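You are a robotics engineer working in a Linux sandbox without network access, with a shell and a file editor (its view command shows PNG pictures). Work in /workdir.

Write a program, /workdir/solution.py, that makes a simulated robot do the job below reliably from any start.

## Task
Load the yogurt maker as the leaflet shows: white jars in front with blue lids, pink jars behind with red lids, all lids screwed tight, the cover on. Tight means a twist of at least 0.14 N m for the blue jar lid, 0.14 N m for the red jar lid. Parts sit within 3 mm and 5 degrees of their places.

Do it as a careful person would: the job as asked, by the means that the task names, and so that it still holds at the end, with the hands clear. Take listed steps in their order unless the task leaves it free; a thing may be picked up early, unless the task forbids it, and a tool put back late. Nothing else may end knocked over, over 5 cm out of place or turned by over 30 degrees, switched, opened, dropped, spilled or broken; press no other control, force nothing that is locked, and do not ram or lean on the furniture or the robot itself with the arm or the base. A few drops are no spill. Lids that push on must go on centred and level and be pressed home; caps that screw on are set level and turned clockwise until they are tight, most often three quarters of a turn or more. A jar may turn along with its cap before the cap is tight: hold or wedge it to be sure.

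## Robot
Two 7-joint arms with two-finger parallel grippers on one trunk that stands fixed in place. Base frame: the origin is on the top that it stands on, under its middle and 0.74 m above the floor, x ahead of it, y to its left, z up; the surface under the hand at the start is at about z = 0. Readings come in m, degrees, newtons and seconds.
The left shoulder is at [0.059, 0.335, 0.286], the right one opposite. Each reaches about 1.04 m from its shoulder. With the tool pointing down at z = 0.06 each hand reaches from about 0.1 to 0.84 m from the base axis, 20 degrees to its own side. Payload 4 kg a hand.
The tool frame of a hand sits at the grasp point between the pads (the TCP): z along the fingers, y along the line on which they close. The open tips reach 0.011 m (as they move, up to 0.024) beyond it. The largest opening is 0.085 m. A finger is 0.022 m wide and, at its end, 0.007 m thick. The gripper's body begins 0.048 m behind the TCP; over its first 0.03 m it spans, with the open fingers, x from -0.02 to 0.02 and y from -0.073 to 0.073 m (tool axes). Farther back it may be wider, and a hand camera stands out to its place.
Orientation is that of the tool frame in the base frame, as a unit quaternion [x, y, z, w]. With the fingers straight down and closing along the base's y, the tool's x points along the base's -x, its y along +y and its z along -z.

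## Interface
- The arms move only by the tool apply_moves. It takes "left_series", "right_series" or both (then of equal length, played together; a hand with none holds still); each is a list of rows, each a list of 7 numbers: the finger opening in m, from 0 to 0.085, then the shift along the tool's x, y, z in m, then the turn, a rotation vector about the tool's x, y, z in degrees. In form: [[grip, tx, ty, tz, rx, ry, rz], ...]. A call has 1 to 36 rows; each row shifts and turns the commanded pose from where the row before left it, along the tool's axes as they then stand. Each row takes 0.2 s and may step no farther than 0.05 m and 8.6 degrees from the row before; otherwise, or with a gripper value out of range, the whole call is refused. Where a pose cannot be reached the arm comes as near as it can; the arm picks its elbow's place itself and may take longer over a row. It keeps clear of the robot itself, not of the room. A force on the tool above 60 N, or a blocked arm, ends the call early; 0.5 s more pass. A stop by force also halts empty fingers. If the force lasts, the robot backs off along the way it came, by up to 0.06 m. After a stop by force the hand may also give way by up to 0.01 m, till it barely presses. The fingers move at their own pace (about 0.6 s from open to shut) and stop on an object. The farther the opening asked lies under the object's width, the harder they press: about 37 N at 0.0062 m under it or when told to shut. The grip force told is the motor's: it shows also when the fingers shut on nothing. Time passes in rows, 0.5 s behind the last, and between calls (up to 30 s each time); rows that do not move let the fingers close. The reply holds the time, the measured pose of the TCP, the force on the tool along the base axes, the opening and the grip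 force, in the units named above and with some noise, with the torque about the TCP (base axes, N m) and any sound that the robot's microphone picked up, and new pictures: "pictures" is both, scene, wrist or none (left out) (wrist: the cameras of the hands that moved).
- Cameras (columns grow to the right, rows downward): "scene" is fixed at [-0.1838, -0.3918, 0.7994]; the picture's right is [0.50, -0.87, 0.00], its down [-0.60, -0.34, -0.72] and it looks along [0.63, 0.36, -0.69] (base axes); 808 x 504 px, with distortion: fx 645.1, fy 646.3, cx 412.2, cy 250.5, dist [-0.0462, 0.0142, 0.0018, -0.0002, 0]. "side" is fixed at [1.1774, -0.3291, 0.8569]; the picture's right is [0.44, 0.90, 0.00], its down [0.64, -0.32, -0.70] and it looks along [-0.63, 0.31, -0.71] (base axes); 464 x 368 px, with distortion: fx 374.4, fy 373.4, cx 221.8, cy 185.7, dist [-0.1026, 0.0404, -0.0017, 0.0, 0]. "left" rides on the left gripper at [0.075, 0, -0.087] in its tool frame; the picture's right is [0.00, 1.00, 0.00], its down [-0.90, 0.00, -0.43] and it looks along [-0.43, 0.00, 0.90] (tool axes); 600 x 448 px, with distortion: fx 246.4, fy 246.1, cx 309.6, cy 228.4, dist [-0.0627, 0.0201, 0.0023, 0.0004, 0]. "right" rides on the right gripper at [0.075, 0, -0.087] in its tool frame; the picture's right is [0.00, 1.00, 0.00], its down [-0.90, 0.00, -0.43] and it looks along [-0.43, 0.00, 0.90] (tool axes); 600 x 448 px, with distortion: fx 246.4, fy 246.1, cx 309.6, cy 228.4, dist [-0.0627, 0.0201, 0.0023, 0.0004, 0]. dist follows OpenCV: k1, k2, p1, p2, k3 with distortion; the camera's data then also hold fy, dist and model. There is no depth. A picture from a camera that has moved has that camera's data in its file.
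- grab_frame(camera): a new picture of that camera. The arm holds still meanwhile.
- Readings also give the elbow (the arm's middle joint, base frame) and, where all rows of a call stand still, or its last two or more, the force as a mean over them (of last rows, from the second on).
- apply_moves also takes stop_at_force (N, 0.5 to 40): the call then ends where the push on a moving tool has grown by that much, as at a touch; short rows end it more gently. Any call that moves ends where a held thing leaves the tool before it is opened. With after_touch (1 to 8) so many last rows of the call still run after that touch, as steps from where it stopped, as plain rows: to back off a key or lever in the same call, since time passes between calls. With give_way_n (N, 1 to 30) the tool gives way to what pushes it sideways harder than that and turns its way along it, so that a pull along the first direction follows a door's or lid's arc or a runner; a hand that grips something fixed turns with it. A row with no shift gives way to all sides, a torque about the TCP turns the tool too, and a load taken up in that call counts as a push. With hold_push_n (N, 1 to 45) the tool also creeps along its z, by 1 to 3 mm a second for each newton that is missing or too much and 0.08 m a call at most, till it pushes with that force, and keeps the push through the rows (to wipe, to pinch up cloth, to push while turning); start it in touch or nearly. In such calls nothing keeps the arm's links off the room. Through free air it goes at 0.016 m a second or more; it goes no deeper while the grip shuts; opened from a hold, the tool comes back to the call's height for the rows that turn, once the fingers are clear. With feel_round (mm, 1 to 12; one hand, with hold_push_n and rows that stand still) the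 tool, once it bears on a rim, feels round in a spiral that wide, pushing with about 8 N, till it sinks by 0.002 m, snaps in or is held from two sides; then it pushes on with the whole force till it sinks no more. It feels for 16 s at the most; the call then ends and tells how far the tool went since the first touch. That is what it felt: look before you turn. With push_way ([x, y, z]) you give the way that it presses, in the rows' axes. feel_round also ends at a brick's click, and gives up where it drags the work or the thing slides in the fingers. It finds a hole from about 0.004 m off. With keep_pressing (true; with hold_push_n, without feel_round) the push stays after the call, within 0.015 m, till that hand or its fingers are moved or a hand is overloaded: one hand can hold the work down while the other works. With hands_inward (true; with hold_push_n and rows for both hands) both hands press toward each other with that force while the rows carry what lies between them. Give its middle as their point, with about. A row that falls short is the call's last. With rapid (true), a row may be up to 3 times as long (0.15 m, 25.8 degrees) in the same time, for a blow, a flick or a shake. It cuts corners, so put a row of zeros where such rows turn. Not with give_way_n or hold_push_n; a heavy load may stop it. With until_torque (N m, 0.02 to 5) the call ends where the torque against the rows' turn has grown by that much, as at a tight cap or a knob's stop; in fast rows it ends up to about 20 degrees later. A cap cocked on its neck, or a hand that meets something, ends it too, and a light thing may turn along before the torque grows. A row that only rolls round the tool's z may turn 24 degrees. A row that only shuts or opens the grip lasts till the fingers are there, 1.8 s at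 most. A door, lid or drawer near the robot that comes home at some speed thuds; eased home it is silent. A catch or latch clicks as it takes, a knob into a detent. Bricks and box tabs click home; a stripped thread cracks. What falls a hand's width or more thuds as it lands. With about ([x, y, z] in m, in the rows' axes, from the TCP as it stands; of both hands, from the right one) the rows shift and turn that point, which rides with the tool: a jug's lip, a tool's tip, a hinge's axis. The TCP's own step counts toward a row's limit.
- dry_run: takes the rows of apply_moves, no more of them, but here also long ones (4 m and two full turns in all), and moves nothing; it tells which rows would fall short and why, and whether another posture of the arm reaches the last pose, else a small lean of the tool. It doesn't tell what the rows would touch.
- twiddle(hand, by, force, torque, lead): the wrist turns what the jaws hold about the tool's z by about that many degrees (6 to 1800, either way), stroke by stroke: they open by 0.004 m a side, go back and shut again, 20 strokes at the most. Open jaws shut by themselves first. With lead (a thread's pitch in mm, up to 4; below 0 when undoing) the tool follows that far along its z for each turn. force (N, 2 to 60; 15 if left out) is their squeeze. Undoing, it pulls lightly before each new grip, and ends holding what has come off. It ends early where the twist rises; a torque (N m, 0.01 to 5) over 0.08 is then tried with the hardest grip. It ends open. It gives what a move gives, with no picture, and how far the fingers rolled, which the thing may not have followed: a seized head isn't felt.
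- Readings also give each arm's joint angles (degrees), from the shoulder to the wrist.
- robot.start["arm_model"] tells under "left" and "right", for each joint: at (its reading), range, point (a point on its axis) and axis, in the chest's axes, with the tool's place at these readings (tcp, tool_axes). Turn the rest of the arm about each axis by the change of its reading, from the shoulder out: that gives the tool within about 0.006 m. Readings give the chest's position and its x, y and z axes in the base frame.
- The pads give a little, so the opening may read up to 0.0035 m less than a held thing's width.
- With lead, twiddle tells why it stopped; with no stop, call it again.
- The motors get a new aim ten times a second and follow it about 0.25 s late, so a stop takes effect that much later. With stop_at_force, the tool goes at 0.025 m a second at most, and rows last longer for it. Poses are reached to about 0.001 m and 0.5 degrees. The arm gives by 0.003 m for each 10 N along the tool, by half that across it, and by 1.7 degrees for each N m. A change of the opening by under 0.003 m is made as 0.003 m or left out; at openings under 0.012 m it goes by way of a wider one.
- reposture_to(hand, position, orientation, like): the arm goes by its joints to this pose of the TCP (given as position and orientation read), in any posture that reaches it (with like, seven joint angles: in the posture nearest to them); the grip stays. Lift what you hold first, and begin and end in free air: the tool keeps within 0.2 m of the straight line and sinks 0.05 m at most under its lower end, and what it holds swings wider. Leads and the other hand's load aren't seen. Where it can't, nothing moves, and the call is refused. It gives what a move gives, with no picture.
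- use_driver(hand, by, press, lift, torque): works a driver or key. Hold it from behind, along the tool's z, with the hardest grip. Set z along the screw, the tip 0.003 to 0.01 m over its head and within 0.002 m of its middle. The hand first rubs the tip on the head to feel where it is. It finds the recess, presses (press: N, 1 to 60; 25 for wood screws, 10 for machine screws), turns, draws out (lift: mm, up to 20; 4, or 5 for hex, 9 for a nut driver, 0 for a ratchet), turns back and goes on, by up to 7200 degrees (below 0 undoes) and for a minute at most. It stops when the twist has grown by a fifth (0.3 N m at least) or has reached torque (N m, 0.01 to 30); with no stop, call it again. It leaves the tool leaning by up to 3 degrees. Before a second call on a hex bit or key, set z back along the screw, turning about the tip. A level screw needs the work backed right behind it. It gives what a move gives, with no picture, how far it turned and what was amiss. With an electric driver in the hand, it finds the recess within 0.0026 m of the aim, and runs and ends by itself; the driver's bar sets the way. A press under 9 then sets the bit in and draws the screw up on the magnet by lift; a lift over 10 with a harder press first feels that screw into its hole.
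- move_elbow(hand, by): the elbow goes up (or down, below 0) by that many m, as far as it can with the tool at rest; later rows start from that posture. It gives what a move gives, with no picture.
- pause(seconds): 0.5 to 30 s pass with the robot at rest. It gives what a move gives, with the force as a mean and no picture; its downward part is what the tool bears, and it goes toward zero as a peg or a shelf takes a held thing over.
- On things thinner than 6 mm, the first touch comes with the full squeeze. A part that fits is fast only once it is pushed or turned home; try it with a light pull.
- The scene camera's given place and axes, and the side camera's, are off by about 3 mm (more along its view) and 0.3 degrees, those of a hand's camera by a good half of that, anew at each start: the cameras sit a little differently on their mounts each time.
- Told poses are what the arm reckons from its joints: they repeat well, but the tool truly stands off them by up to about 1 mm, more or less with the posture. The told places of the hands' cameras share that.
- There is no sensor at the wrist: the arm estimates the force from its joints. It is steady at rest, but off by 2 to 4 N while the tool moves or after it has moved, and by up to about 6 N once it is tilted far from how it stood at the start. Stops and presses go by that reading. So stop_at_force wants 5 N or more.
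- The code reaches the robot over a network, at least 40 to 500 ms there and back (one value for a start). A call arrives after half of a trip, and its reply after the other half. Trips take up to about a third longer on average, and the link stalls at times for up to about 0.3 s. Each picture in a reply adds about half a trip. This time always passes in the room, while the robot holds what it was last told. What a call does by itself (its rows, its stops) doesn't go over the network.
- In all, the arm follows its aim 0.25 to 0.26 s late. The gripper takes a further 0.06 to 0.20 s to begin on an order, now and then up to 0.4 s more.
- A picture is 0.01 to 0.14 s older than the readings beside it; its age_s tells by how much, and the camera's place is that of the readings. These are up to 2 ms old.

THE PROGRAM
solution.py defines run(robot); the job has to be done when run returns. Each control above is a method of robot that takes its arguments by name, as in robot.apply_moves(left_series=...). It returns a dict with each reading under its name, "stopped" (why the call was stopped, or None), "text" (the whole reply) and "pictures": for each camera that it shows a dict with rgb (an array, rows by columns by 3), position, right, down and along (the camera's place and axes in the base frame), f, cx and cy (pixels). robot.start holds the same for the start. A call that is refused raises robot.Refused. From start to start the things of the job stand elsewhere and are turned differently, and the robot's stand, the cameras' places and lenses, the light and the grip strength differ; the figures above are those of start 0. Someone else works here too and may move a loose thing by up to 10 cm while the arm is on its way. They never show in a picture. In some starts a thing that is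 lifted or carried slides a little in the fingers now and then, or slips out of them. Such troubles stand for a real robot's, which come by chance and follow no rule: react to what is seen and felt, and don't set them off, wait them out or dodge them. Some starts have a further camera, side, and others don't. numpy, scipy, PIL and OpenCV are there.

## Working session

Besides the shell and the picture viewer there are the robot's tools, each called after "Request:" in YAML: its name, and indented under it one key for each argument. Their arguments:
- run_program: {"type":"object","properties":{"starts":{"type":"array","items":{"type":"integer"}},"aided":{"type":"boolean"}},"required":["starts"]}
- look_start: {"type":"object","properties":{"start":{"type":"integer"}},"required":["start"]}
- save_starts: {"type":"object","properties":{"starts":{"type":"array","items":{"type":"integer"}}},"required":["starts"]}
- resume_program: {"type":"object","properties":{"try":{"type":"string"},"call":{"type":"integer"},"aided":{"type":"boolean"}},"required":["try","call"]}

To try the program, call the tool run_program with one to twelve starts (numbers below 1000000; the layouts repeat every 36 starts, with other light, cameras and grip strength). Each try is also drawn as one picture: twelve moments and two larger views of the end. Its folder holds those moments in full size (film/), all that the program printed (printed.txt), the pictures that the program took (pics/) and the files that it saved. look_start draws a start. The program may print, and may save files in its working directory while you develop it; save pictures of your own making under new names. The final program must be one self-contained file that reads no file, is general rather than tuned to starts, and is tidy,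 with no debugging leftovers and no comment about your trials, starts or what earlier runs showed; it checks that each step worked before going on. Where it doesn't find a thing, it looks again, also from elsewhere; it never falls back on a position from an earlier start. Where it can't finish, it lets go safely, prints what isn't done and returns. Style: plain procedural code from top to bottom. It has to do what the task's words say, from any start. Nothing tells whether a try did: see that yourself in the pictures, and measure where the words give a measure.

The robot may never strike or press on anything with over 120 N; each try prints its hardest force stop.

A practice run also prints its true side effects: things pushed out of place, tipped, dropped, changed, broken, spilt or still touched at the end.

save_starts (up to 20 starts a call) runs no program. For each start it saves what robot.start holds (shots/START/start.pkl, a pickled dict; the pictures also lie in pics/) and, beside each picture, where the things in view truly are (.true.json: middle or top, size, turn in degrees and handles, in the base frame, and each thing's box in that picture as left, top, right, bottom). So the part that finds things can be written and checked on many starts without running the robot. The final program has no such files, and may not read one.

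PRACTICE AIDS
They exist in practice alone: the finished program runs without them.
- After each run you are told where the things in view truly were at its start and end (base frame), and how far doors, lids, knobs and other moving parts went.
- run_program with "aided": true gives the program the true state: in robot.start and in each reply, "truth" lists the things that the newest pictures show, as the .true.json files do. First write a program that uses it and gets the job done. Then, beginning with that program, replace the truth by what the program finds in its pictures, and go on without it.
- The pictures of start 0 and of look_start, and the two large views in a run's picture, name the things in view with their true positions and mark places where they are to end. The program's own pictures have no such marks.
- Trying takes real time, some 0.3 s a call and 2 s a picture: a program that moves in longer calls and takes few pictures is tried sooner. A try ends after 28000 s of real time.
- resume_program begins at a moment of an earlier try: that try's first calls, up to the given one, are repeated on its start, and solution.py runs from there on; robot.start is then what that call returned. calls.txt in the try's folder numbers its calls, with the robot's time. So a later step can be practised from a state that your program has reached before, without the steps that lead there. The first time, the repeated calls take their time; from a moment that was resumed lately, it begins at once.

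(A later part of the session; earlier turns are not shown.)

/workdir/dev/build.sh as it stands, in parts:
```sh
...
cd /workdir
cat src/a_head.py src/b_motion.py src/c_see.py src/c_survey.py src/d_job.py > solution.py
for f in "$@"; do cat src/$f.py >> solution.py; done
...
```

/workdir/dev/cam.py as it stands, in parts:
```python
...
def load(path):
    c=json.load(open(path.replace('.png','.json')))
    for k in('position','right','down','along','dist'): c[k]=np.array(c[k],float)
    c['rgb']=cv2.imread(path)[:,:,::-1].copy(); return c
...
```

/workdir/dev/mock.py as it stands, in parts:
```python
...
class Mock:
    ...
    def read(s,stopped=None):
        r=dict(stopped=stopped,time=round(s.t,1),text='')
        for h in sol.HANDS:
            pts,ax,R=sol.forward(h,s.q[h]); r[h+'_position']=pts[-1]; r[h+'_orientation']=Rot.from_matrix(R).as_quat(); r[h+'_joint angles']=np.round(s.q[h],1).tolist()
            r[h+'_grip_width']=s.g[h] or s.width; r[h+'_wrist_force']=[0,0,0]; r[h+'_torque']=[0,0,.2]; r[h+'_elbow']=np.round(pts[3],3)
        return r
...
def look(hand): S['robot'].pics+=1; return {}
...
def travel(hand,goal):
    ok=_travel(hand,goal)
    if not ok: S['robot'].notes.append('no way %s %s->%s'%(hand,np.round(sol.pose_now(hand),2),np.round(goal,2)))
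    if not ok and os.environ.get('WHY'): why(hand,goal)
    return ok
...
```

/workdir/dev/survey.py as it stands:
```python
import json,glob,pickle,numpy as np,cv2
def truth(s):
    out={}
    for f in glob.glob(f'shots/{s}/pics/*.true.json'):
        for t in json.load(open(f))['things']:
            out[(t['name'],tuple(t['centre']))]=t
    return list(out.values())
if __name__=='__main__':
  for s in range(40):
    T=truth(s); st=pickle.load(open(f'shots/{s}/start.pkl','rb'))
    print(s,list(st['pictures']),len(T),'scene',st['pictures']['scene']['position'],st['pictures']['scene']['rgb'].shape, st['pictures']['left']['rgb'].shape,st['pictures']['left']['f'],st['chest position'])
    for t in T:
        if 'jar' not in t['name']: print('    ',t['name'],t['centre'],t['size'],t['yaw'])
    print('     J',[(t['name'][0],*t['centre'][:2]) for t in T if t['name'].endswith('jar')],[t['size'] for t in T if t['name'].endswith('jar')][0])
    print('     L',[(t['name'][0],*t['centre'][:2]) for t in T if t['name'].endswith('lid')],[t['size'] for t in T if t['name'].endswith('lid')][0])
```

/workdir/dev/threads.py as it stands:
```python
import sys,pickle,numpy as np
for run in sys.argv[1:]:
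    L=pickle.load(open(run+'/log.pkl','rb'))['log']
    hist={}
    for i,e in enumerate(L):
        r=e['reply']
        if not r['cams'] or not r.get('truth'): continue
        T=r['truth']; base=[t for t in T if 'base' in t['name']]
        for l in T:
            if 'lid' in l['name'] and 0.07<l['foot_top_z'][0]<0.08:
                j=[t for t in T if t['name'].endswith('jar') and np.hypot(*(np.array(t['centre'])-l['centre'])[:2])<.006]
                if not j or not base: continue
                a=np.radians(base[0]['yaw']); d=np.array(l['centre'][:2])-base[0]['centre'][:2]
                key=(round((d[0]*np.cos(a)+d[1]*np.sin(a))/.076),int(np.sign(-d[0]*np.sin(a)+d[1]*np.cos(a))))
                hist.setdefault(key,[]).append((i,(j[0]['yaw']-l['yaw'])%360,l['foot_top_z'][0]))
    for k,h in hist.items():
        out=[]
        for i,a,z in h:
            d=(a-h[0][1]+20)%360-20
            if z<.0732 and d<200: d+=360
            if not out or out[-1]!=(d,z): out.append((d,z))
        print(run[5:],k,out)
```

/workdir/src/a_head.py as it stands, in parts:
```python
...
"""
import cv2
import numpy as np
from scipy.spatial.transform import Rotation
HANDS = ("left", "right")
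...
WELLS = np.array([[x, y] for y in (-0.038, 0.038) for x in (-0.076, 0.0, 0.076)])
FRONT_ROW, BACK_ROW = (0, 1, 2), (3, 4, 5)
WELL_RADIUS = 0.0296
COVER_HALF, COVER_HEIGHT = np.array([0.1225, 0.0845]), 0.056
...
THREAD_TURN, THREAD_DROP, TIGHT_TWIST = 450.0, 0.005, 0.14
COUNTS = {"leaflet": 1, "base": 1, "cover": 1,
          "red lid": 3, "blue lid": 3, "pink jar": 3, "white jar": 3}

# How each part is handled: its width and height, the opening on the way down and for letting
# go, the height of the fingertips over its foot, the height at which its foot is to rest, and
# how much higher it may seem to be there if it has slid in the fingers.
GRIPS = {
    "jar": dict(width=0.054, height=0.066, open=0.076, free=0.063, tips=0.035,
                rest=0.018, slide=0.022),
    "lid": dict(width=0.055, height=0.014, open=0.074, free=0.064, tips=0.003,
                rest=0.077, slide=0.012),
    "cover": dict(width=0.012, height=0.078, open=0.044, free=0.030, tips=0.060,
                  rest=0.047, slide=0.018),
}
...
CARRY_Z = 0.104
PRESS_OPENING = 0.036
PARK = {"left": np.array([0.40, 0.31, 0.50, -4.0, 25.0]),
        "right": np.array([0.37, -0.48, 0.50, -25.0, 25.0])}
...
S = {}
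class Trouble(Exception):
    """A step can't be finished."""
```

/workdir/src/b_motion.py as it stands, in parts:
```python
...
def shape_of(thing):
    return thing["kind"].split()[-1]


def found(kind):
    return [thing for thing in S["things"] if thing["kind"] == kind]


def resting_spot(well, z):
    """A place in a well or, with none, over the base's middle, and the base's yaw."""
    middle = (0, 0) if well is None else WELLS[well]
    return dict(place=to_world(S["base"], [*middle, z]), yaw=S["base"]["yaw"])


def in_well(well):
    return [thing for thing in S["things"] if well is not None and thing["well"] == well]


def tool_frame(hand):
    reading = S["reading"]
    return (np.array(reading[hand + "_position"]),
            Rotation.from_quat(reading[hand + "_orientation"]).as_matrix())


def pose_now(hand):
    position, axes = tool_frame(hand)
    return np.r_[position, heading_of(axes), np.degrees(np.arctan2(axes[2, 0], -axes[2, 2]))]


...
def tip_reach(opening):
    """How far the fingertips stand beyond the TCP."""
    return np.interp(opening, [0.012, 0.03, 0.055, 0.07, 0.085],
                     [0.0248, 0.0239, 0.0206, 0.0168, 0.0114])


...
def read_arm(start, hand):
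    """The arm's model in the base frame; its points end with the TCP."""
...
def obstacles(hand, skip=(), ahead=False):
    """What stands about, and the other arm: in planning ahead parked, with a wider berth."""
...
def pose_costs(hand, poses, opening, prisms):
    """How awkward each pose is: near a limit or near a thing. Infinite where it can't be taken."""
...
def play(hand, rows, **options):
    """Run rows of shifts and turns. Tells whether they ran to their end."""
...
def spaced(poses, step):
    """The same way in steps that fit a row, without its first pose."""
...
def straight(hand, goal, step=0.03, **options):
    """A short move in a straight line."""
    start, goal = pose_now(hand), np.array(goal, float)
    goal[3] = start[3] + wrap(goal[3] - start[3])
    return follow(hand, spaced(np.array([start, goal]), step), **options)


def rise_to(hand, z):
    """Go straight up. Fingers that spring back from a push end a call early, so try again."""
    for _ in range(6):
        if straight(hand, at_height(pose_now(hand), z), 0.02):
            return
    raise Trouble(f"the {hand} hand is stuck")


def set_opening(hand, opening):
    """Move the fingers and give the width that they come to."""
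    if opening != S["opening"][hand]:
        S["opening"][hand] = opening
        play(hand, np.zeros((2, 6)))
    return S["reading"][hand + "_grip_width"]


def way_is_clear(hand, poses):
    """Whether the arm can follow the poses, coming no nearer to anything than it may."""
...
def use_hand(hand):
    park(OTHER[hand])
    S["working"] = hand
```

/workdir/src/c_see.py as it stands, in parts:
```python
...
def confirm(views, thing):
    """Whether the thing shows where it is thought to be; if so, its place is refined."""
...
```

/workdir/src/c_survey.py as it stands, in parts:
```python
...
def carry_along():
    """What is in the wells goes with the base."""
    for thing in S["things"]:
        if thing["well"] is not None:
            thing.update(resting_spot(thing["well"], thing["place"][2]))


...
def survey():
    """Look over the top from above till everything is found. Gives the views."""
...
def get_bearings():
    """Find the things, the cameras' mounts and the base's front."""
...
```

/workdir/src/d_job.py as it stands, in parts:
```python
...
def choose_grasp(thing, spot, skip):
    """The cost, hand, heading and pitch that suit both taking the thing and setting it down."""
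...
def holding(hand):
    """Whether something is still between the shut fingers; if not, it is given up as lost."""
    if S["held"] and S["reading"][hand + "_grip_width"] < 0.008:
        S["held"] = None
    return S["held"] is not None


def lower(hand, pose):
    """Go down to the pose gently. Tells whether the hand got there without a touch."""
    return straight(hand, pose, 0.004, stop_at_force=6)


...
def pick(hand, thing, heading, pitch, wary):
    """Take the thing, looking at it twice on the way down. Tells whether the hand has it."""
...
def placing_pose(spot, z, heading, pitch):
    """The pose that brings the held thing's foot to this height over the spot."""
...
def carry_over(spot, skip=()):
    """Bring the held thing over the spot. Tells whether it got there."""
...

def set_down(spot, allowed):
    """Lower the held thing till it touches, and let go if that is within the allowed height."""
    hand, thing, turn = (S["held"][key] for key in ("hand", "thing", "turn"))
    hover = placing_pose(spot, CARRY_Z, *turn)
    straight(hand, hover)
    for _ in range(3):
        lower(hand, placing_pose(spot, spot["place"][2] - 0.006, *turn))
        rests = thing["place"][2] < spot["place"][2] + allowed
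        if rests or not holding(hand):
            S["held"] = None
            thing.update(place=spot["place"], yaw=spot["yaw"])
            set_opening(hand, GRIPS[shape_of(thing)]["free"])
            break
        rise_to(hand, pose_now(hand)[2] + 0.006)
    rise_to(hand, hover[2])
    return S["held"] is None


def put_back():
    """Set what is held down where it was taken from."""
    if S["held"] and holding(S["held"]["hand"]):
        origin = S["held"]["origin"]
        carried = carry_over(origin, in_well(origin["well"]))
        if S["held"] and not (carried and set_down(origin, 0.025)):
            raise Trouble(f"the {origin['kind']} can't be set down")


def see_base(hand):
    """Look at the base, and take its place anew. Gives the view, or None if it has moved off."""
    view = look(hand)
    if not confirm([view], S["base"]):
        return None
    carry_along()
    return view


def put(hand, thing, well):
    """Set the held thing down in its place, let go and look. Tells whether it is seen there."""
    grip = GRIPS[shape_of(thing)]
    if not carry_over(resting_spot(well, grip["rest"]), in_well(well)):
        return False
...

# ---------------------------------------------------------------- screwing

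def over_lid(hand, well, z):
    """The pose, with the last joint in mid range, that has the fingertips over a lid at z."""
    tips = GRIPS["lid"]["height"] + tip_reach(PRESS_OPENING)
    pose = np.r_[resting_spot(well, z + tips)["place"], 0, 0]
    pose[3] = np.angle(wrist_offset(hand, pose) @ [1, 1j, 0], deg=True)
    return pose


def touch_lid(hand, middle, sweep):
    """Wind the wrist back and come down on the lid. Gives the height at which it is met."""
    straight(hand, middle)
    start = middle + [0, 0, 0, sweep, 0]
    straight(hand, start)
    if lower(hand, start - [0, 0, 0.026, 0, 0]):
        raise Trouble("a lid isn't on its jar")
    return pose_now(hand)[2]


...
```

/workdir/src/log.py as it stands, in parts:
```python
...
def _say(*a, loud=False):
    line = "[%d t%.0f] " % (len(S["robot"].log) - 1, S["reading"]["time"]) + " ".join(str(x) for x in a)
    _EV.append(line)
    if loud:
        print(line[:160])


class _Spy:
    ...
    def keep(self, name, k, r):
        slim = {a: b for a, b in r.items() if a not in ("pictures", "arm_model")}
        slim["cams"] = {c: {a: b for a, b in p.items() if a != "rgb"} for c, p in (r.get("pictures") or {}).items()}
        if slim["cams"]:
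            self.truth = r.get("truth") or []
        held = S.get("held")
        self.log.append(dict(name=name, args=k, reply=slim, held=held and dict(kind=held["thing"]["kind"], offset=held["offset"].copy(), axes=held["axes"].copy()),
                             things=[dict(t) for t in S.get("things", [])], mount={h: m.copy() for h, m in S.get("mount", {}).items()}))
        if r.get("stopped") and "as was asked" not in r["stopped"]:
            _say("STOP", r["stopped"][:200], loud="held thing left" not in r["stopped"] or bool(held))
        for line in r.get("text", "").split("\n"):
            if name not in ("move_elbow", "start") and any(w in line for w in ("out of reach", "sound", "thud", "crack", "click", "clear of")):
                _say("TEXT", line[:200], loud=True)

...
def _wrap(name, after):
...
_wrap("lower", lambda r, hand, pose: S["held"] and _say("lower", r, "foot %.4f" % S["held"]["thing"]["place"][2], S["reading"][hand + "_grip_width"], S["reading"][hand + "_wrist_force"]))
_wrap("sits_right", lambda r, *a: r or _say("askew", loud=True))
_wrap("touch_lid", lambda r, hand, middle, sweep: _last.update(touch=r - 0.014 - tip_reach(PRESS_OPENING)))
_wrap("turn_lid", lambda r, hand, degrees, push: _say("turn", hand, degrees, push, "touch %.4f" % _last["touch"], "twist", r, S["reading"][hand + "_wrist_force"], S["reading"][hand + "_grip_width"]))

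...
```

```bash
cd /workdir; cat dev/twist.py; python3 dev/twist.py runs/020_* runs/021_* 2>&1 | cut -c1-200 | head -70; python3 dev/threads.py runs/021_start3 runs/021_start35
```

```text
import sys,pickle,numpy as np
for run in sys.argv[1:]:
    L=pickle.load(open(run+'/log.pkl','rb'))['log']
    last=None; cur=None; out=[]
    for i,e in enumerate(L):
        r=e['reply'];k=e['args']
        if 'hold_push_n' in k:
            h='left' if 'left_series' in k else 'right'
            cur=(h,np.array(r[h+'_position']),sum(x[6] for x in k[h+'_series']),r[h+'_torque'][2],r[h+'_wrist_force'][2],r[h+'_grip_width'],bool(r['stopped']))
        if r['cams'] and r.get('truth'):
            T=r['truth']
            if cur and last:
                def near(T,n): return min([t for t in T if n(t['name'])],key=lambda t:np.hypot(*(np.array(t['centre'])-cur[1])[:2]))
                l0,l1=[near(x,lambda s:'lid' in s) for x in(last,T)]; j0,j1=[near(x,lambda s:s.endswith('jar')) for x in(last,T)]
                print(run[9:],i,cur[0][0],'cmd %.0f'%cur[2],'lid %.0f jar %.0f'%((l0['yaw']-l1['yaw']+10)%360-10,(j0['yaw']-j1['yaw']+10)%360-10),'z',l1['foot_top_z'][0],'T',cur[3],'F',cur[4],'w',cur[5],'STOP'*cur[6])
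                cur=None
            last=T
start3 173 l cmd 45 lid 73 jar 343 z 0.072 T 0.12 F 28.3 w 0.0351 
start35 180 l cmd 45 lid 94 jar 5 z 0.072 T 0.06 F 28.0 w 0.034 
start35 228 r cmd 45 lid 182 jar 93 z 0.072 T 0.35 F 26.6 w 0.0335 
start35 276 r cmd 45 lid 200 jar 110 z 0.072 T 0.32 F 27.4 w 0.0344 
021_start3 (1, 1) [(0.0, 0.077), (450.0, 0.072)]
021_start35 (-1, 1) [(0.0, 0.077), (449.0, 0.072)]
021_start35 (0, 1) [(360.0, 0.073), (449.0, 0.072)]
021_start35 (1, 1) [(0.0, 0.077), (450.0, 0.072)]
```

```bash
cd /workdir; cat > dev/tw2.py <<'E'
import sys,pickle,numpy as np
for run in sys.argv[1:]:
    L=pickle.load(open(run+'/log.pkl','rb'))['log']
    rows=[];key=None
    def flush():
        if rows:
            light=[t for p,t,_ in rows if p<20]; firm=[t for p,t,_ in rows if p>=20]
            print(run[5:],key[0][0],np.round(key[1],2),'r%.2f'%key[2],'light',light,'firm',firm,'pre',[b for p,_,b in rows if p>=20])
    for i,e in enumerate(L):
        r=e['reply'];k=e['args']
        if 'hold_push_n' in k and 'feel_round' not in k:
            h='left' if 'left_series' in k else 'right'; p=np.array(r[h+'_position'][:2])
            if key is None or np.linalg.norm(p-key[1])>.03: flush(); rows=[]; key=(h,p,np.hypot(p[0]-.059,abs(p[1]-(.335 if h=='left' else -.335))))
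            rows.append((k['hold_push_n'],r[h+'_torque'][2],L[i-1]['reply'].get(h+'_torque',[0,0,9])[2]))
    flush()
E
python3 dev/tw2.py runs/021_start3 runs/021_start35 runs/015_* runs/016_* | cut -c1-220; grep -l hold_push -r runs/020_start1/*.txt
```

```text
021_start3 l [0.7  0.13] r0.67 light [-0.1, 0.03] firm [0.02, -0.06, 0.08, 0.06, 0.1, 0.1, -0.07, 0.23, 0.01, 0.12] pre [-0.15, -0.13, -0.19, -0.08, -0.22, -0.28, -0.14, -0.16, -0.17, -0.19]
021_start35 l [0.69 0.07] r0.69 light [-0.25, -0.05] firm [0.14, 0.05, -0.12, 0.25, 0.05, -0.19, 0.0, 0.09, -0.05, 0.06] pre [0.0, 0.02, -0.18, -0.19, -0.13, -0.13, -0.18, -0.27, -0.19, -0.13]
021_start35 r [0.62 0.06] r0.69 light [0.14, 0.24] firm [0.25, 0.22, 0.35] pre [0.27, 0.12, 0.08]
021_start35 r [0.54 0.06] r0.62 light [-0.02, 0.21] firm [0.36, 0.36, 0.32] pre [0.11, 0.12, 0.2]
015_start2 r [ 0.58 -0.19] r0.54 light [] firm [-0.02, 0.05, 0.24] pre [-0.12, -0.07, -0.06]
015_start2 r [ 0.52 -0.14] r0.50 light [] firm [-0.1, 0.04] pre [-0.02, -0.1]
015_start2 l [ 0.46 -0.09] r0.59 light [] firm [-0.04, 0.11] pre [-0.04, -0.14]
015_start2 r [ 0.53 -0.25] r0.48 light [] firm [-0.01, 0.35] pre [0.0, -0.02]
015_start2 r [ 0.47 -0.2 ] r0.44 light [] firm [0.0, -0.18, 0.31] pre [0.04, 0.0, -0.04]
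015_start2 l [ 0.41 -0.15] r0.60 light [] firm [-0.21, -0.13, 0.03, 0.26] pre [0.06, -0.01, -0.09, -0.07]
015_start29 r [ 0.38 -0.3 ] r0.33 light [] firm [0.04, -0.03, 0.18] pre [-0.01, -0.07, 0.0]
015_start29 r [ 0.38 -0.22] r0.34 light [] firm [-0.05, 0.16] pre [0.01, 0.03]
015_start29 l [ 0.4  -0.14] r0.58 light [] firm [0.13, 0.32] pre [0.06, 0.1]
015_start29 l [ 0.33 -0.29] r0.68 light [] firm [-0.06, 0.12] pre [0.08, 0.14]
015_start29 l [ 0.32 -0.22] r0.61 light [] firm [0.08, 0.17, 0.18] pre [0.02, 0.07, 0.11]
015_start29 r [ 0.32 -0.14] r0.33 light [] firm [-0.02, 0.26] pre [-0.11, -0.05]
015_start35 l [0.69 0.06] r0.69 light [] firm [-0.05, 0.04, 0.02] pre [-0.23, -0.22, -0.13]
015_start35 r [0.62 0.06] r0.68 light [] firm [0.11, 0.24] pre [0.09, 0.22]
015_start35 r [0.54 0.06] r0.62 light [] firm [0.13, 0.33] pre [0.09, 0.21]
015_start35 l [0.69 0.14] r0.66 light [] firm [-0.12, -0.13, 0.19] pre [-0.25, -0.37, -0.1]
015_start35 l [0.62 0.13] r0.59 light [] firm [-0.12, 0.08] pre [-0.09, -0.2]
015_start35 r [0.54 0.13] r0.67 light [] firm [0.22, 0.19, 0.08] pre [0.07, 0.02, -0.03]Traceback (most recent call last):
  File "/workdir/dev/tw2.py", line 3, in <module>
    L=pickle.load(open(run+'/log.pkl','rb'))['log']
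                  ~~~~^^^^^^^^^^^^^^^^^^^^^
FileNotFoundError: [Errno 2] No such file or directory: 'runs/016_start0/log.pkl'
```

```bash
cd /workdir; grep -hE "confirm (white|pink) jar .* 0.018|confirm .* lid .* 0.077" runs/021_*/events.txt | awk '{print $4,$5,$6,$7}' | tr '\n' ';'; echo; for r in runs/015_*; do python3 - $r <<'E'
import sys,pickle,numpy as np
L=pickle.load(open(sys.argv[1]+'/log.pkl','rb'))['log']
for i,e in enumerate(L):
    h=e.get('held'); r=e['reply']
    w=[r.get(x+'_grip_width',1) for x in('left','right')]
    if min(w)<0.016 and min(w)>.008:
        x='left' if w[0]<w[1] else 'right'
        print(sys.argv[1][5:],i,x,r[x+'_position'],r[x+'_wrist_force'],r[x+'_torque'],'stop' if r['stopped'] else '')
T=[e['reply']['truth'] for e in L if e['reply'].get('truth')][-1]
print([(t['name'],t['centre'],t['yaw'],t['tilt'],t['foot_top_z']) for t in T if 'cover' in t['name'] or 'base' in t['name']])
E
done
```

```text
pink jar True q0.65;pink jar True q0.57;pink jar True q0.53;red lid False q0.03;pink jar True q0.78;pink jar True q0.53;pink jar True q0.57;red lid False q0.33;pink jar True q0.62;pink jar True q0.60;pink jar True q0.65;red lid True q0.53;red lid False q0.32;pink jar True q0.78;pink jar True q0.93;pink jar True q0.60;pink jar True q0.57;red lid True q0.83;red lid True q0.88;red lid True q0.64;white jar True q0.62;white jar True q0.57;white jar True q0.68;blue lid False q0.22;
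015_start2 374 right [0.6904, -0.3838, 0.085] [0.4, -1.5, 1.4] [0.28, 0.07, 0.1] 
015_start2 375 right [0.6901, -0.3831, 0.1882] [-0.5, -0.6, -2.5] [0.2, -0.15, -0.02] 
015_start2 376 right [0.4951, -0.1681, 0.1908] [-0.4, -0.6, -1.3] [0.12, -0.1, -0.09] 
015_start2 378 right [0.4969, -0.1674, 0.1458] [1.0, -1.2, -1.4] [0.25, 0.03, -0.02] 
015_start2 379 right [0.4961, -0.1688, 0.1456] [0.9, -1.1, -1.8] [0.34, 0.04, 0.11] 
015_start2 380 right [0.4955, -0.1674, 0.1453] [0.5, -0.5, -2.6] [0.18, -0.07, -0.08] 
015_start2 381 right [0.4966, -0.1676, 0.1311] [1.9, -1.2, 2.1] [0.4, 0.07, 0.14] 
[('yogurt maker base', [0.496, -0.167, 0.027], -40.0, 0, [0.0, 0.054]), ('clear cover', [0.495, -0.167, 0.085], -40.0, 0, [0.046, 0.124])]
015_start29 350 right [0.3818, -0.5217, 0.0859] [0.7, -0.4, 0.0] [0.13, 0.05, -0.03] 
015_start29 351 right [0.382, -0.5222, 0.1893] [-2.1, -0.4, -3.9] [0.08, -0.44, -0.09] 
015_start29 352 right [0.3683, -0.2103, 0.188] [0.1, 0.4, -3.4] [-0.01, -0.19, 0.05] 
015_start29 354 right [0.3679, -0.2113, 0.1442] [-0.2, 0.7, -3.2] [-0.01, -0.05, -0.06] 
015_start29 355 right [0.369, -0.2105, 0.1456] [-1.2, -0.6, -3.3] [0.14, -0.25, -0.16] 
015_start29 356 right [0.3677, -0.2107, 0.1458] [-1.9, -0.4, -2.5] [0.18, -0.44, -0.06] 
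015_start29 357 right [0.3678, -0.2107, 0.1318] [-1.2, 1.4, -2.9] [-0.04, -0.27, 0.07] stop
[('yogurt maker base', [0.369, -0.211, 0.027], -92.0, 0, [0.0, 0.054]), ('clear cover', [0.368, -0.211, 0.085], 88.0, 0, [0.046, 0.124])]
015_start35 348 left [0.9206, 0.0754, 0.0853] [-3.9, 1.0, 1.2] [0.4, -0.42, -0.36] 
015_start35 349 left [0.9204, 0.074, 0.191] [-1.0, 2.5, -2.3] [0.0, 0.02, -0.51] 
015_start35 350 left [0.6093, 0.0963, 0.189] [-1.5, -0.6, -1.2] [0.32, -0.12, -0.3] 
015_start35 352 left [0.6095, 0.0985, 0.1438] [-3.1, 1.4, -2.8] [0.19, -0.26, -0.57] 
015_start35 353 left [0.6089, 0.0957, 0.1452] [-2.8, -0.6, -1.7] [0.17, -0.05, -0.39] 
015_start35 354 left [0.6093, 0.0973, 0.1446] [-4.0, 0.6, 0.0] [0.16, 0.02, -0.48] 
015_start35 355 left [0.6099, 0.0981, 0.1313] [-1.6, -0.3, -0.5] [0.28, 0.05, -0.11] stop
[('yogurt maker base', [0.616, 0.098, 0.027], -177.0, 0, [0.0, 0.054]), ('clear cover', [0.616, 0.098, 0.085], 3.0, 0, [0.046, 0.124])]
[('yogurt maker base', [0.59, 0.072, 0.027], -13.0, 0, [0.0, 0.054]), ('clear cover', [0.896, 0.065, 0.039], 0.0, 0, [0.0, 0.078])]
```

```bash
cd /workdir; python3 - <<'E'
import re
p='src/d_job.py'; s=open(p).read()
a=s.index('def set_down('); b=s.index('# ---------------------------------------------------------------- screwing')
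s=s[:a]+'''def set_down(spot, allowed):
    """Lower the held thing till it touches, and let go if that is within the allowed height.

    If it bears on a rim, the hand feels round for the seat. Tells whether it was felt to rest.
    """
    hand, thing, turn = (S["held"][key] for key in ("hand", "thing", "turn"))
    hover, rest = placing_pose(spot, CARRY_Z, *turn), spot["place"][2]
    straight(hand, hover)
    for _ in range(2):
        if holding(hand) and thing["place"][2] > rest + SEATED:
            lower(hand, placing_pose(spot, rest - 0.006, *turn))
    if holding(hand) and thing["place"][2] > rest + allowed:
        down = -tool_frame(hand)[1][2]
        play(hand, np.zeros((2, 6)), hold_push_n=8, feel_round=4, push_way=down.tolist())
    rests = holding(hand) and thing["place"][2] < rest + allowed
    if rests or not holding(hand):
        S["held"] = None
        thing.update(place=spot["place"], yaw=spot["yaw"])
        set_opening(hand, GRIPS[shape_of(thing)]["free"])
    rise_to(hand, hover[2])
    return rests


def put_back():
    """Set what is held down where it was taken from."""
    if S["held"] and holding(S["held"]["hand"]):
        origin = S["held"]["origin"]
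        if carry_over(origin, in_well(origin["well"])):
            set_down(origin, 0.025)
        if S["held"]:
            raise Trouble(f"the {origin['kind']} can't be set down")


def see_base(hand):
    """Look at the base, and take its place anew. Tells whether it is still about where it was."""
    stays = confirm([look(hand)], S["base"])
    carry_along()
    return stays


def put(hand, thing, well):
    """Set the held thing down in its place, let go and look. Tells whether it is there."""
    grip = GRIPS[shape_of(thing)]
    if not carry_over(resting_spot(well, grip["rest"]), in_well(well)):
        return False
    for _ in range(2):
        if not see_base(hand):
            return False
        felt = set_down(resting_spot(well, grip["rest"]), grip["slide"])
        if not S["held"]:
            return confirm([look(hand)], thing) or felt
    return False


def bring(kind, well, askew=None):
    """Take a loose thing of this kind, or one that lies askew there, to its place."""
    grip = GRIPS[kind.split()[-1]]
    for attempt in range(8):
        spot = resting_spot(well, grip["rest"])
        loose = [askew] if askew else [thing for thing in found(kind) if thing["well"] is None]
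        grasps = [choose_grasp(thing, spot, in_well(well)) for thing in loose]
        chosen = int(np.argmin([grasp[0] for grasp in grasps]))
        thing, (_, hand, heading, pitch) = loose[chosen], grasps[chosen]
        if hand is None:
            break
        if pick(hand, thing, heading, pitch, attempt == 0) and put(hand, thing, well):
            thing.update(resting_spot(well, grip["rest"]), well=well)
            return thing
        put_back()
        survey()
    raise Trouble(f"no {kind} could be brought to its place")


'''+s[b:]
a=s.index('def touch_lid(')
s=s[:a]+'''def reach_lid(well):
    """Bring a hand over the lid in this well, and look at the base. Gives the hand."""
    for _ in range(3):
        choices = [(hand, over_lid(hand, well, z)) for hand in HANDS for z in (0.13, 0.10)]
        costs = [pose_costs(hand, pose[None], PRESS_OPENING, obstacles(hand, ahead=True))[0]
                 + (hand != S["working"]) + 2 * (pose[2] < 0.15) for hand, pose in choices]
        for choice in np.argsort(costs)[:np.isfinite(costs).sum()]:
            hand, pose = choices[choice]
            use_hand(hand)
            S["opening"][hand] = PRESS_OPENING
            if travel(hand, pose):
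                if see_base(hand):
                    return hand
                break
        survey()
    raise Trouble("a lid can't be reached")


def touch_lid(hand, middle, sweep):
    """Wind the wrist back and come down on the lid. Gives the height of the lid's foot."""
    straight(hand, middle)
    start = middle + [0, 0, 0, sweep, 0]
    straight(hand, start)
    lower(hand, start - [0, 0, 0.026, 0, 0])
    return pose_now(hand)[2] - tip_reach(PRESS_OPENING) - GRIPS["lid"]["height"]


def turn_lid(hand, degrees, push):
    """Press on the lid and roll the hand clockwise. Gives by how much the twist grew."""
    before = S["reading"][hand + "_torque"][2]
    count = int(np.ceil(degrees / 7.5))
    rows = np.vstack([np.zeros((4, 6)), np.tile([0, 0, 0, 0, 0, degrees / count], (count, 1))])
    play(hand, rows, hold_push_n=push)
    return S["reading"][hand + "_torque"][2] - before


def screw(lid):
    """Turn the lid with the fingertips on its top till it is down and tight.

    The push also wedges the jar in its well, so that it turns along only at a higher twist.
    Gives the twist that the lid has taken, or None if it doesn't go down its thread.
    """
    rest = GRIPS["lid"]["rest"]
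    hand = reach_lid(lid["well"])
    middle = over_lid(hand, lid["well"], rest + 0.012)
    straight(hand, middle)
    sweep = next((sweep for sweep in (120, 80, 60) if all(
        way_is_clear(hand, spaced(np.array([middle, middle + [0, 0, 0, turn, 0]]), 0.04))
        for turn in (sweep, -sweep))), 40)
    strokes = [(2 * sweep, 16)] * int(np.ceil(THREAD_TURN / (2 * sweep))) + [(45, 29)] * 10
    heights, twists = [], []
    for degrees, push in strokes:
        heights.append(touch_lid(hand, middle, degrees / 2))
        if not rest - 0.009 < heights[-1] < rest + 0.003:
            break
        twist = turn_lid(hand, degrees, push)
        rise_to(hand, middle[2])
        if push > 16 and heights[0] - heights[-1] > THREAD_DROP - 0.0007:
            twists.append(twist)
        if len(twists) >= 3 and np.mean(twists) >= TIGHT_TWIST:
            break
    rise_to(hand, middle[2] + 0.02)
    lid["place"] = resting_spot(lid["well"], heights[-1])["place"]
    return np.mean(twists) if twists else None


def close_jar(kind, well):
    """Bring a lid to the jar in this well and screw it tight; if it won't, set it on anew."""
    lid = None
    for _ in range(3):
        lid = bring(kind, well, lid)
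        twist = screw(lid)
        if twist is not None:
            if twist < TIGHT_TWIST:
                print(f"A {kind} is down on its jar, but its twist read only {twist:.2f} N m.")
            return
        if lid["place"][2] < GRIPS["lid"]["rest"] - 0.009:
            lid["well"], lid = None, None
            survey()
    raise Trouble(f"a {kind} doesn't screw down")


# ---------------------------------------------------------------- the job

def withdraw():
    """Let go of what is held, where it stands on something, and take the hands away."""
    with contextlib.suppress(Trouble, S["robot"].Refused):
        put_back()
    with contextlib.suppress(Trouble, S["robot"].Refused):
        if S["held"]:
            hand, thing = S["held"]["hand"], S["held"]["thing"]
            lower(hand, pose_now(hand) - [0, 0, thing["place"][2] + 0.005, 0, 0])
            S["held"] = None
            set_opening(hand, GRIPS[shape_of(thing)]["free"])
        for hand in HANDS:
            if pose_now(hand)[2] < 0.15:
                rise_to(hand, 0.15)
            if pose_now(hand)[2] < 0.3:
                travel(hand, PARK[hand])


def run(robot):
    S.clear()
    S.update(robot=robot, reading=robot.start, things=[], held=None, working=None,
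             base=dict(yaw=0.0), arms={hand: read_arm(robot.start, hand) for hand in HANDS},
             opening={hand: 0.085 for hand in HANDS}, lag={hand: np.zeros(6) for hand in HANDS},
             mount={hand: np.zeros(6) for hand in HANDS})
    undone = [kind for kind, wells in STEPS for _ in wells]
    try:
        get_bearings()
        for kind, wells in STEPS:
            for well in sorted(wells, key=lambda well: -np.hypot(*resting_spot(well, 0)["place"][:2])):
                if kind.endswith("lid"):
                    close_jar(kind, well)
                else:
                    bring(kind, well)
                undone.remove(kind)
    except (Trouble, robot.Refused) as trouble:
        print(f"Stopped: {trouble}. Not done: {', '.join(undone)}.")
    withdraw()
'''
open(p,'w').write(s)
p='src/a_head.py'; s=open(p).read()
s=s.replace('import cv2\n','import contextlib\n\nimport cv2\n')
s=s.replace('FRONT_ROW, BACK_ROW = (0, 1, 2), (3, 4, 5)\n','')
s=s.replace('''          "red lid": 3, "blue lid": 3, "pink jar": 3, "white jar": 3}
''','''          "red lid": 3, "blue lid": 3, "pink jar": 3, "white jar": 3}

# The leaflet's steps, each with the wells that it is about.
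FRONT_ROW, BACK_ROW = (0, 1, 2), (3, 4, 5)
STEPS = (("pink jar", BACK_ROW), ("red lid", BACK_ROW),
         ("white jar", FRONT_ROW), ("blue lid", FRONT_ROW), ("cover", (None,)))
''')
s=s.replace('''# how much higher it may seem to be there if it has slid in the fingers.
GRIPS''','''# how much higher it may seem to be there (it may have slid in the fingers) and yet be seated.
SEATED = 0.0025
GRIPS''')
s=s.replace('rest=0.077, slide=0.012','rest=0.0775, slide=SEATED').replace('rest=0.047, slide=0.018','rest=0.046, slide=SEATED')
open(p,'w').write(s)
p='src/log.py'; s=open(p).read()
s=s.replace('''_wrap("sits_right", lambda r, *a: r or _say("askew", loud=True))\n''','''_wrap("set_down", lambda r, spot, allowed: r or _say("not felt to rest", S["held"] and "foot %.4f" % S["held"]["thing"]["place"][2], loud=True))
_wrap("play", lambda r, hand, rows, **k: "feel_round" in k and _say("FEEL", S["held"]["thing"]["kind"], "foot %.4f" % S["held"]["thing"]["place"][2], [l[-27:] for l in S["reading"]["text"].split("\\n") if "first touch" in l], (S["reading"]["stopped"] or "")[28:90]))
''')
s=s.replace('touch=r - 0.014 - tip_reach(PRESS_OPENING)','touch=r').replace('"twist", r,','"twist %.2f" % r,')
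s=s.replace('''if r.get("stopped") and "as was asked" not in r["stopped"]:''','''if r.get("stopped") and "as was asked" not in r["stopped"] and "it sank and" not in r["stopped"] and (held or "held thing left" not in r["stopped"]):''').replace(''', loud="held thing left" not in r["stopped"] or bool(held))''',', loud=True)')
open(p,'w').write(s)
E
WHY=1 python3 dev/mock.py 30 1 5 2>&1 | cut -c1-260 | head -60; python3 - <<'E'
import sys; sys.path.insert(0,'/workdir/dev')
from survey import truth
for n in (30,32,34,17,29): print(n,[(t['name'][-7:],t['centre'][:2],t['yaw']) for t in truth(n) if 'maker' in t['name'] or 'cover' in t['name']])
E
```

```text
30 cpu 1 sim 165 calls 58 pics 36 rep 17 el 1  ['resurvey', 'resurvey'] Stopped: the base and its front can't be made out. Not done: pink jar, pink jar, pink jar, red lid, red lid, red lid, white jar, white jar, white jar, blue lid, blue lid, blue lid, cover.
WHY left from [ 0.533  0.082  0.189 -2.    45.   ] [ 43.  24.   0. 122. -84. -28.  52.] to [ 0.4   0.31  0.5  -4.   25.  ] [  4. -13.  -0.  87.   0.  81.  -0.]
    0 reach 0.537 room -3@11/11 [  14.  -13.    7.   87. -177.  -81.  178.] end [  14.  -13.    7.   87. -177.  -81.  178.] elbow -0.120..0.022 max 0.022 gap 0.042@0 ob17 [0.54 0.08 0.08]
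    1 reach 0.537 room -1@11/11 [  21.  -14.   12.   88. -175.  -81.  176.] end [  21.  -14.   12.   88. -175.  -81.  176.] elbow -0.120..0.035 max 0.036 gap 0.042@0 ob17 [0.54 0.08 0.08]
    2 reach 0.537 room -7@11/11 [  -1.  -13.   -2.   87. -182.  -81.  182.] end [  -1.  -13.   -2.   87. -182.  -81.  182.] elbow -0.120..-0.001 max 0.001 gap 0.042@0 ob17 [0.54 0.08 0.08]
    3 reach 0.537 room 3@11/11 [  33.  -14.   19.   88. -171.  -81.  172.] end [  33.  -14.   19.   88. -171.  -81.  172.] elbow -0.120..0.056 max 0.059 gap 0.042@0 ob17 [0.54 0.08 0.08]
    8 reach 0.549 room -2@12/12 [  17.  -13.   10.   87. -176.  -81.  177.] end [  17.  -13.   10.   87. -176.  -81.  177.] elbow -0.120..0.029 max 0.029 gap 0.042@0 ob17 [0.54 0.08 0.08]
    10 reach 0.552 room -5@12/12 [   8.  -13.    4.   87. -179.  -81.  180.] end [   8.  -13.    4.   87. -179.  -81.  180.] elbow -0.120..0.013 max 0.013 gap 0.042@0 ob17 [0.54 0.08 0.08]
    16 reach 0.708 room -3@14/19 [  17.    6.    7.   32. -178. -113.  176.] end [  15.  -13.    8.   87. -177.  -81.  177.] elbow -0.120..0.025 max 0.025 gap 0.042@0 ob17 [0.54 0.08 0.08]
1 cpu 7 sim 1190 calls 553 pics 71 rep 17 el 5 l0:3 l0:2 r0:3 l0:2 r0:1 r30:4 r0:2 l0:4 l0:6 l0:1 l0:2 r15:3 l45:9 ['no way left [ 0.53  0.08  0.19 -2.   45.  ]->[ 0.4   0.31  0.5  -4.   25.  ]'] A red lid is down on its jar, but its twist read only 0.00 N m.
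A red lid is down on its jar, but its twist read only 0.00 N m.
A red lid is down on its jar, but its twist read only 0.00 N m.
A blue lid is down on its jar, but its twist read only 0.00 N m.
A blue lid is down on its jar, but its twist read only 0.00 N m.
A blue lid is down on its jar, but its twist read only 0.00 N m.
5 cpu 7 sim 1183 calls 546 pics 71 rep 12 el 2 l0:3 l0:2 l0:2 l0:1 r15:4 r45:6 r15:4 r0:3 r0:4 r15:2 l0:1 r0:3 l45:8  A red lid is down on its jar, but its twist read only 0.00 N m.
A red lid is down on its jar, but its twist read only 0.00 N m.
A red lid is down on its jar, but its twist read only 0.00 N m.
A blue lid is down on its jar, but its twist read only 0.00 N m.
A blue lid is down on its jar, but its twist read only 0.00 N m.
A blue lid is down on its jar, but its twist read only 0.00 N m.
30 [('er base', [0.399, -0.27], -90.0), ('r cover', [0.42, -0.567], -86.0), ('leaflet', [0.643, -0.151], -91.0)]
32 [('er base', [0.365, -0.1], -90.0), ('r cover', [0.393, -0.441], -87.0), ('leaflet', [0.637, -0.054], -88.0)]
34 [('er base', [0.43, -0.247], -89.0), ('r cover', [0.453, -0.584], -86.0), ('leaflet', [0.681, -0.261], -89.0)]
17 [('er base', [0.435, -0.241], -88.0), ('r cover', [0.438, -0.566], -83.0), ('leaflet', [0.674, -0.335], -85.0)]
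29 [('er base', [0.345, -0.221], -91.0), ('r cover', [0.382, -0.522], -99.0), ('leaflet', [0.614, -0.106], -90.0)]
```

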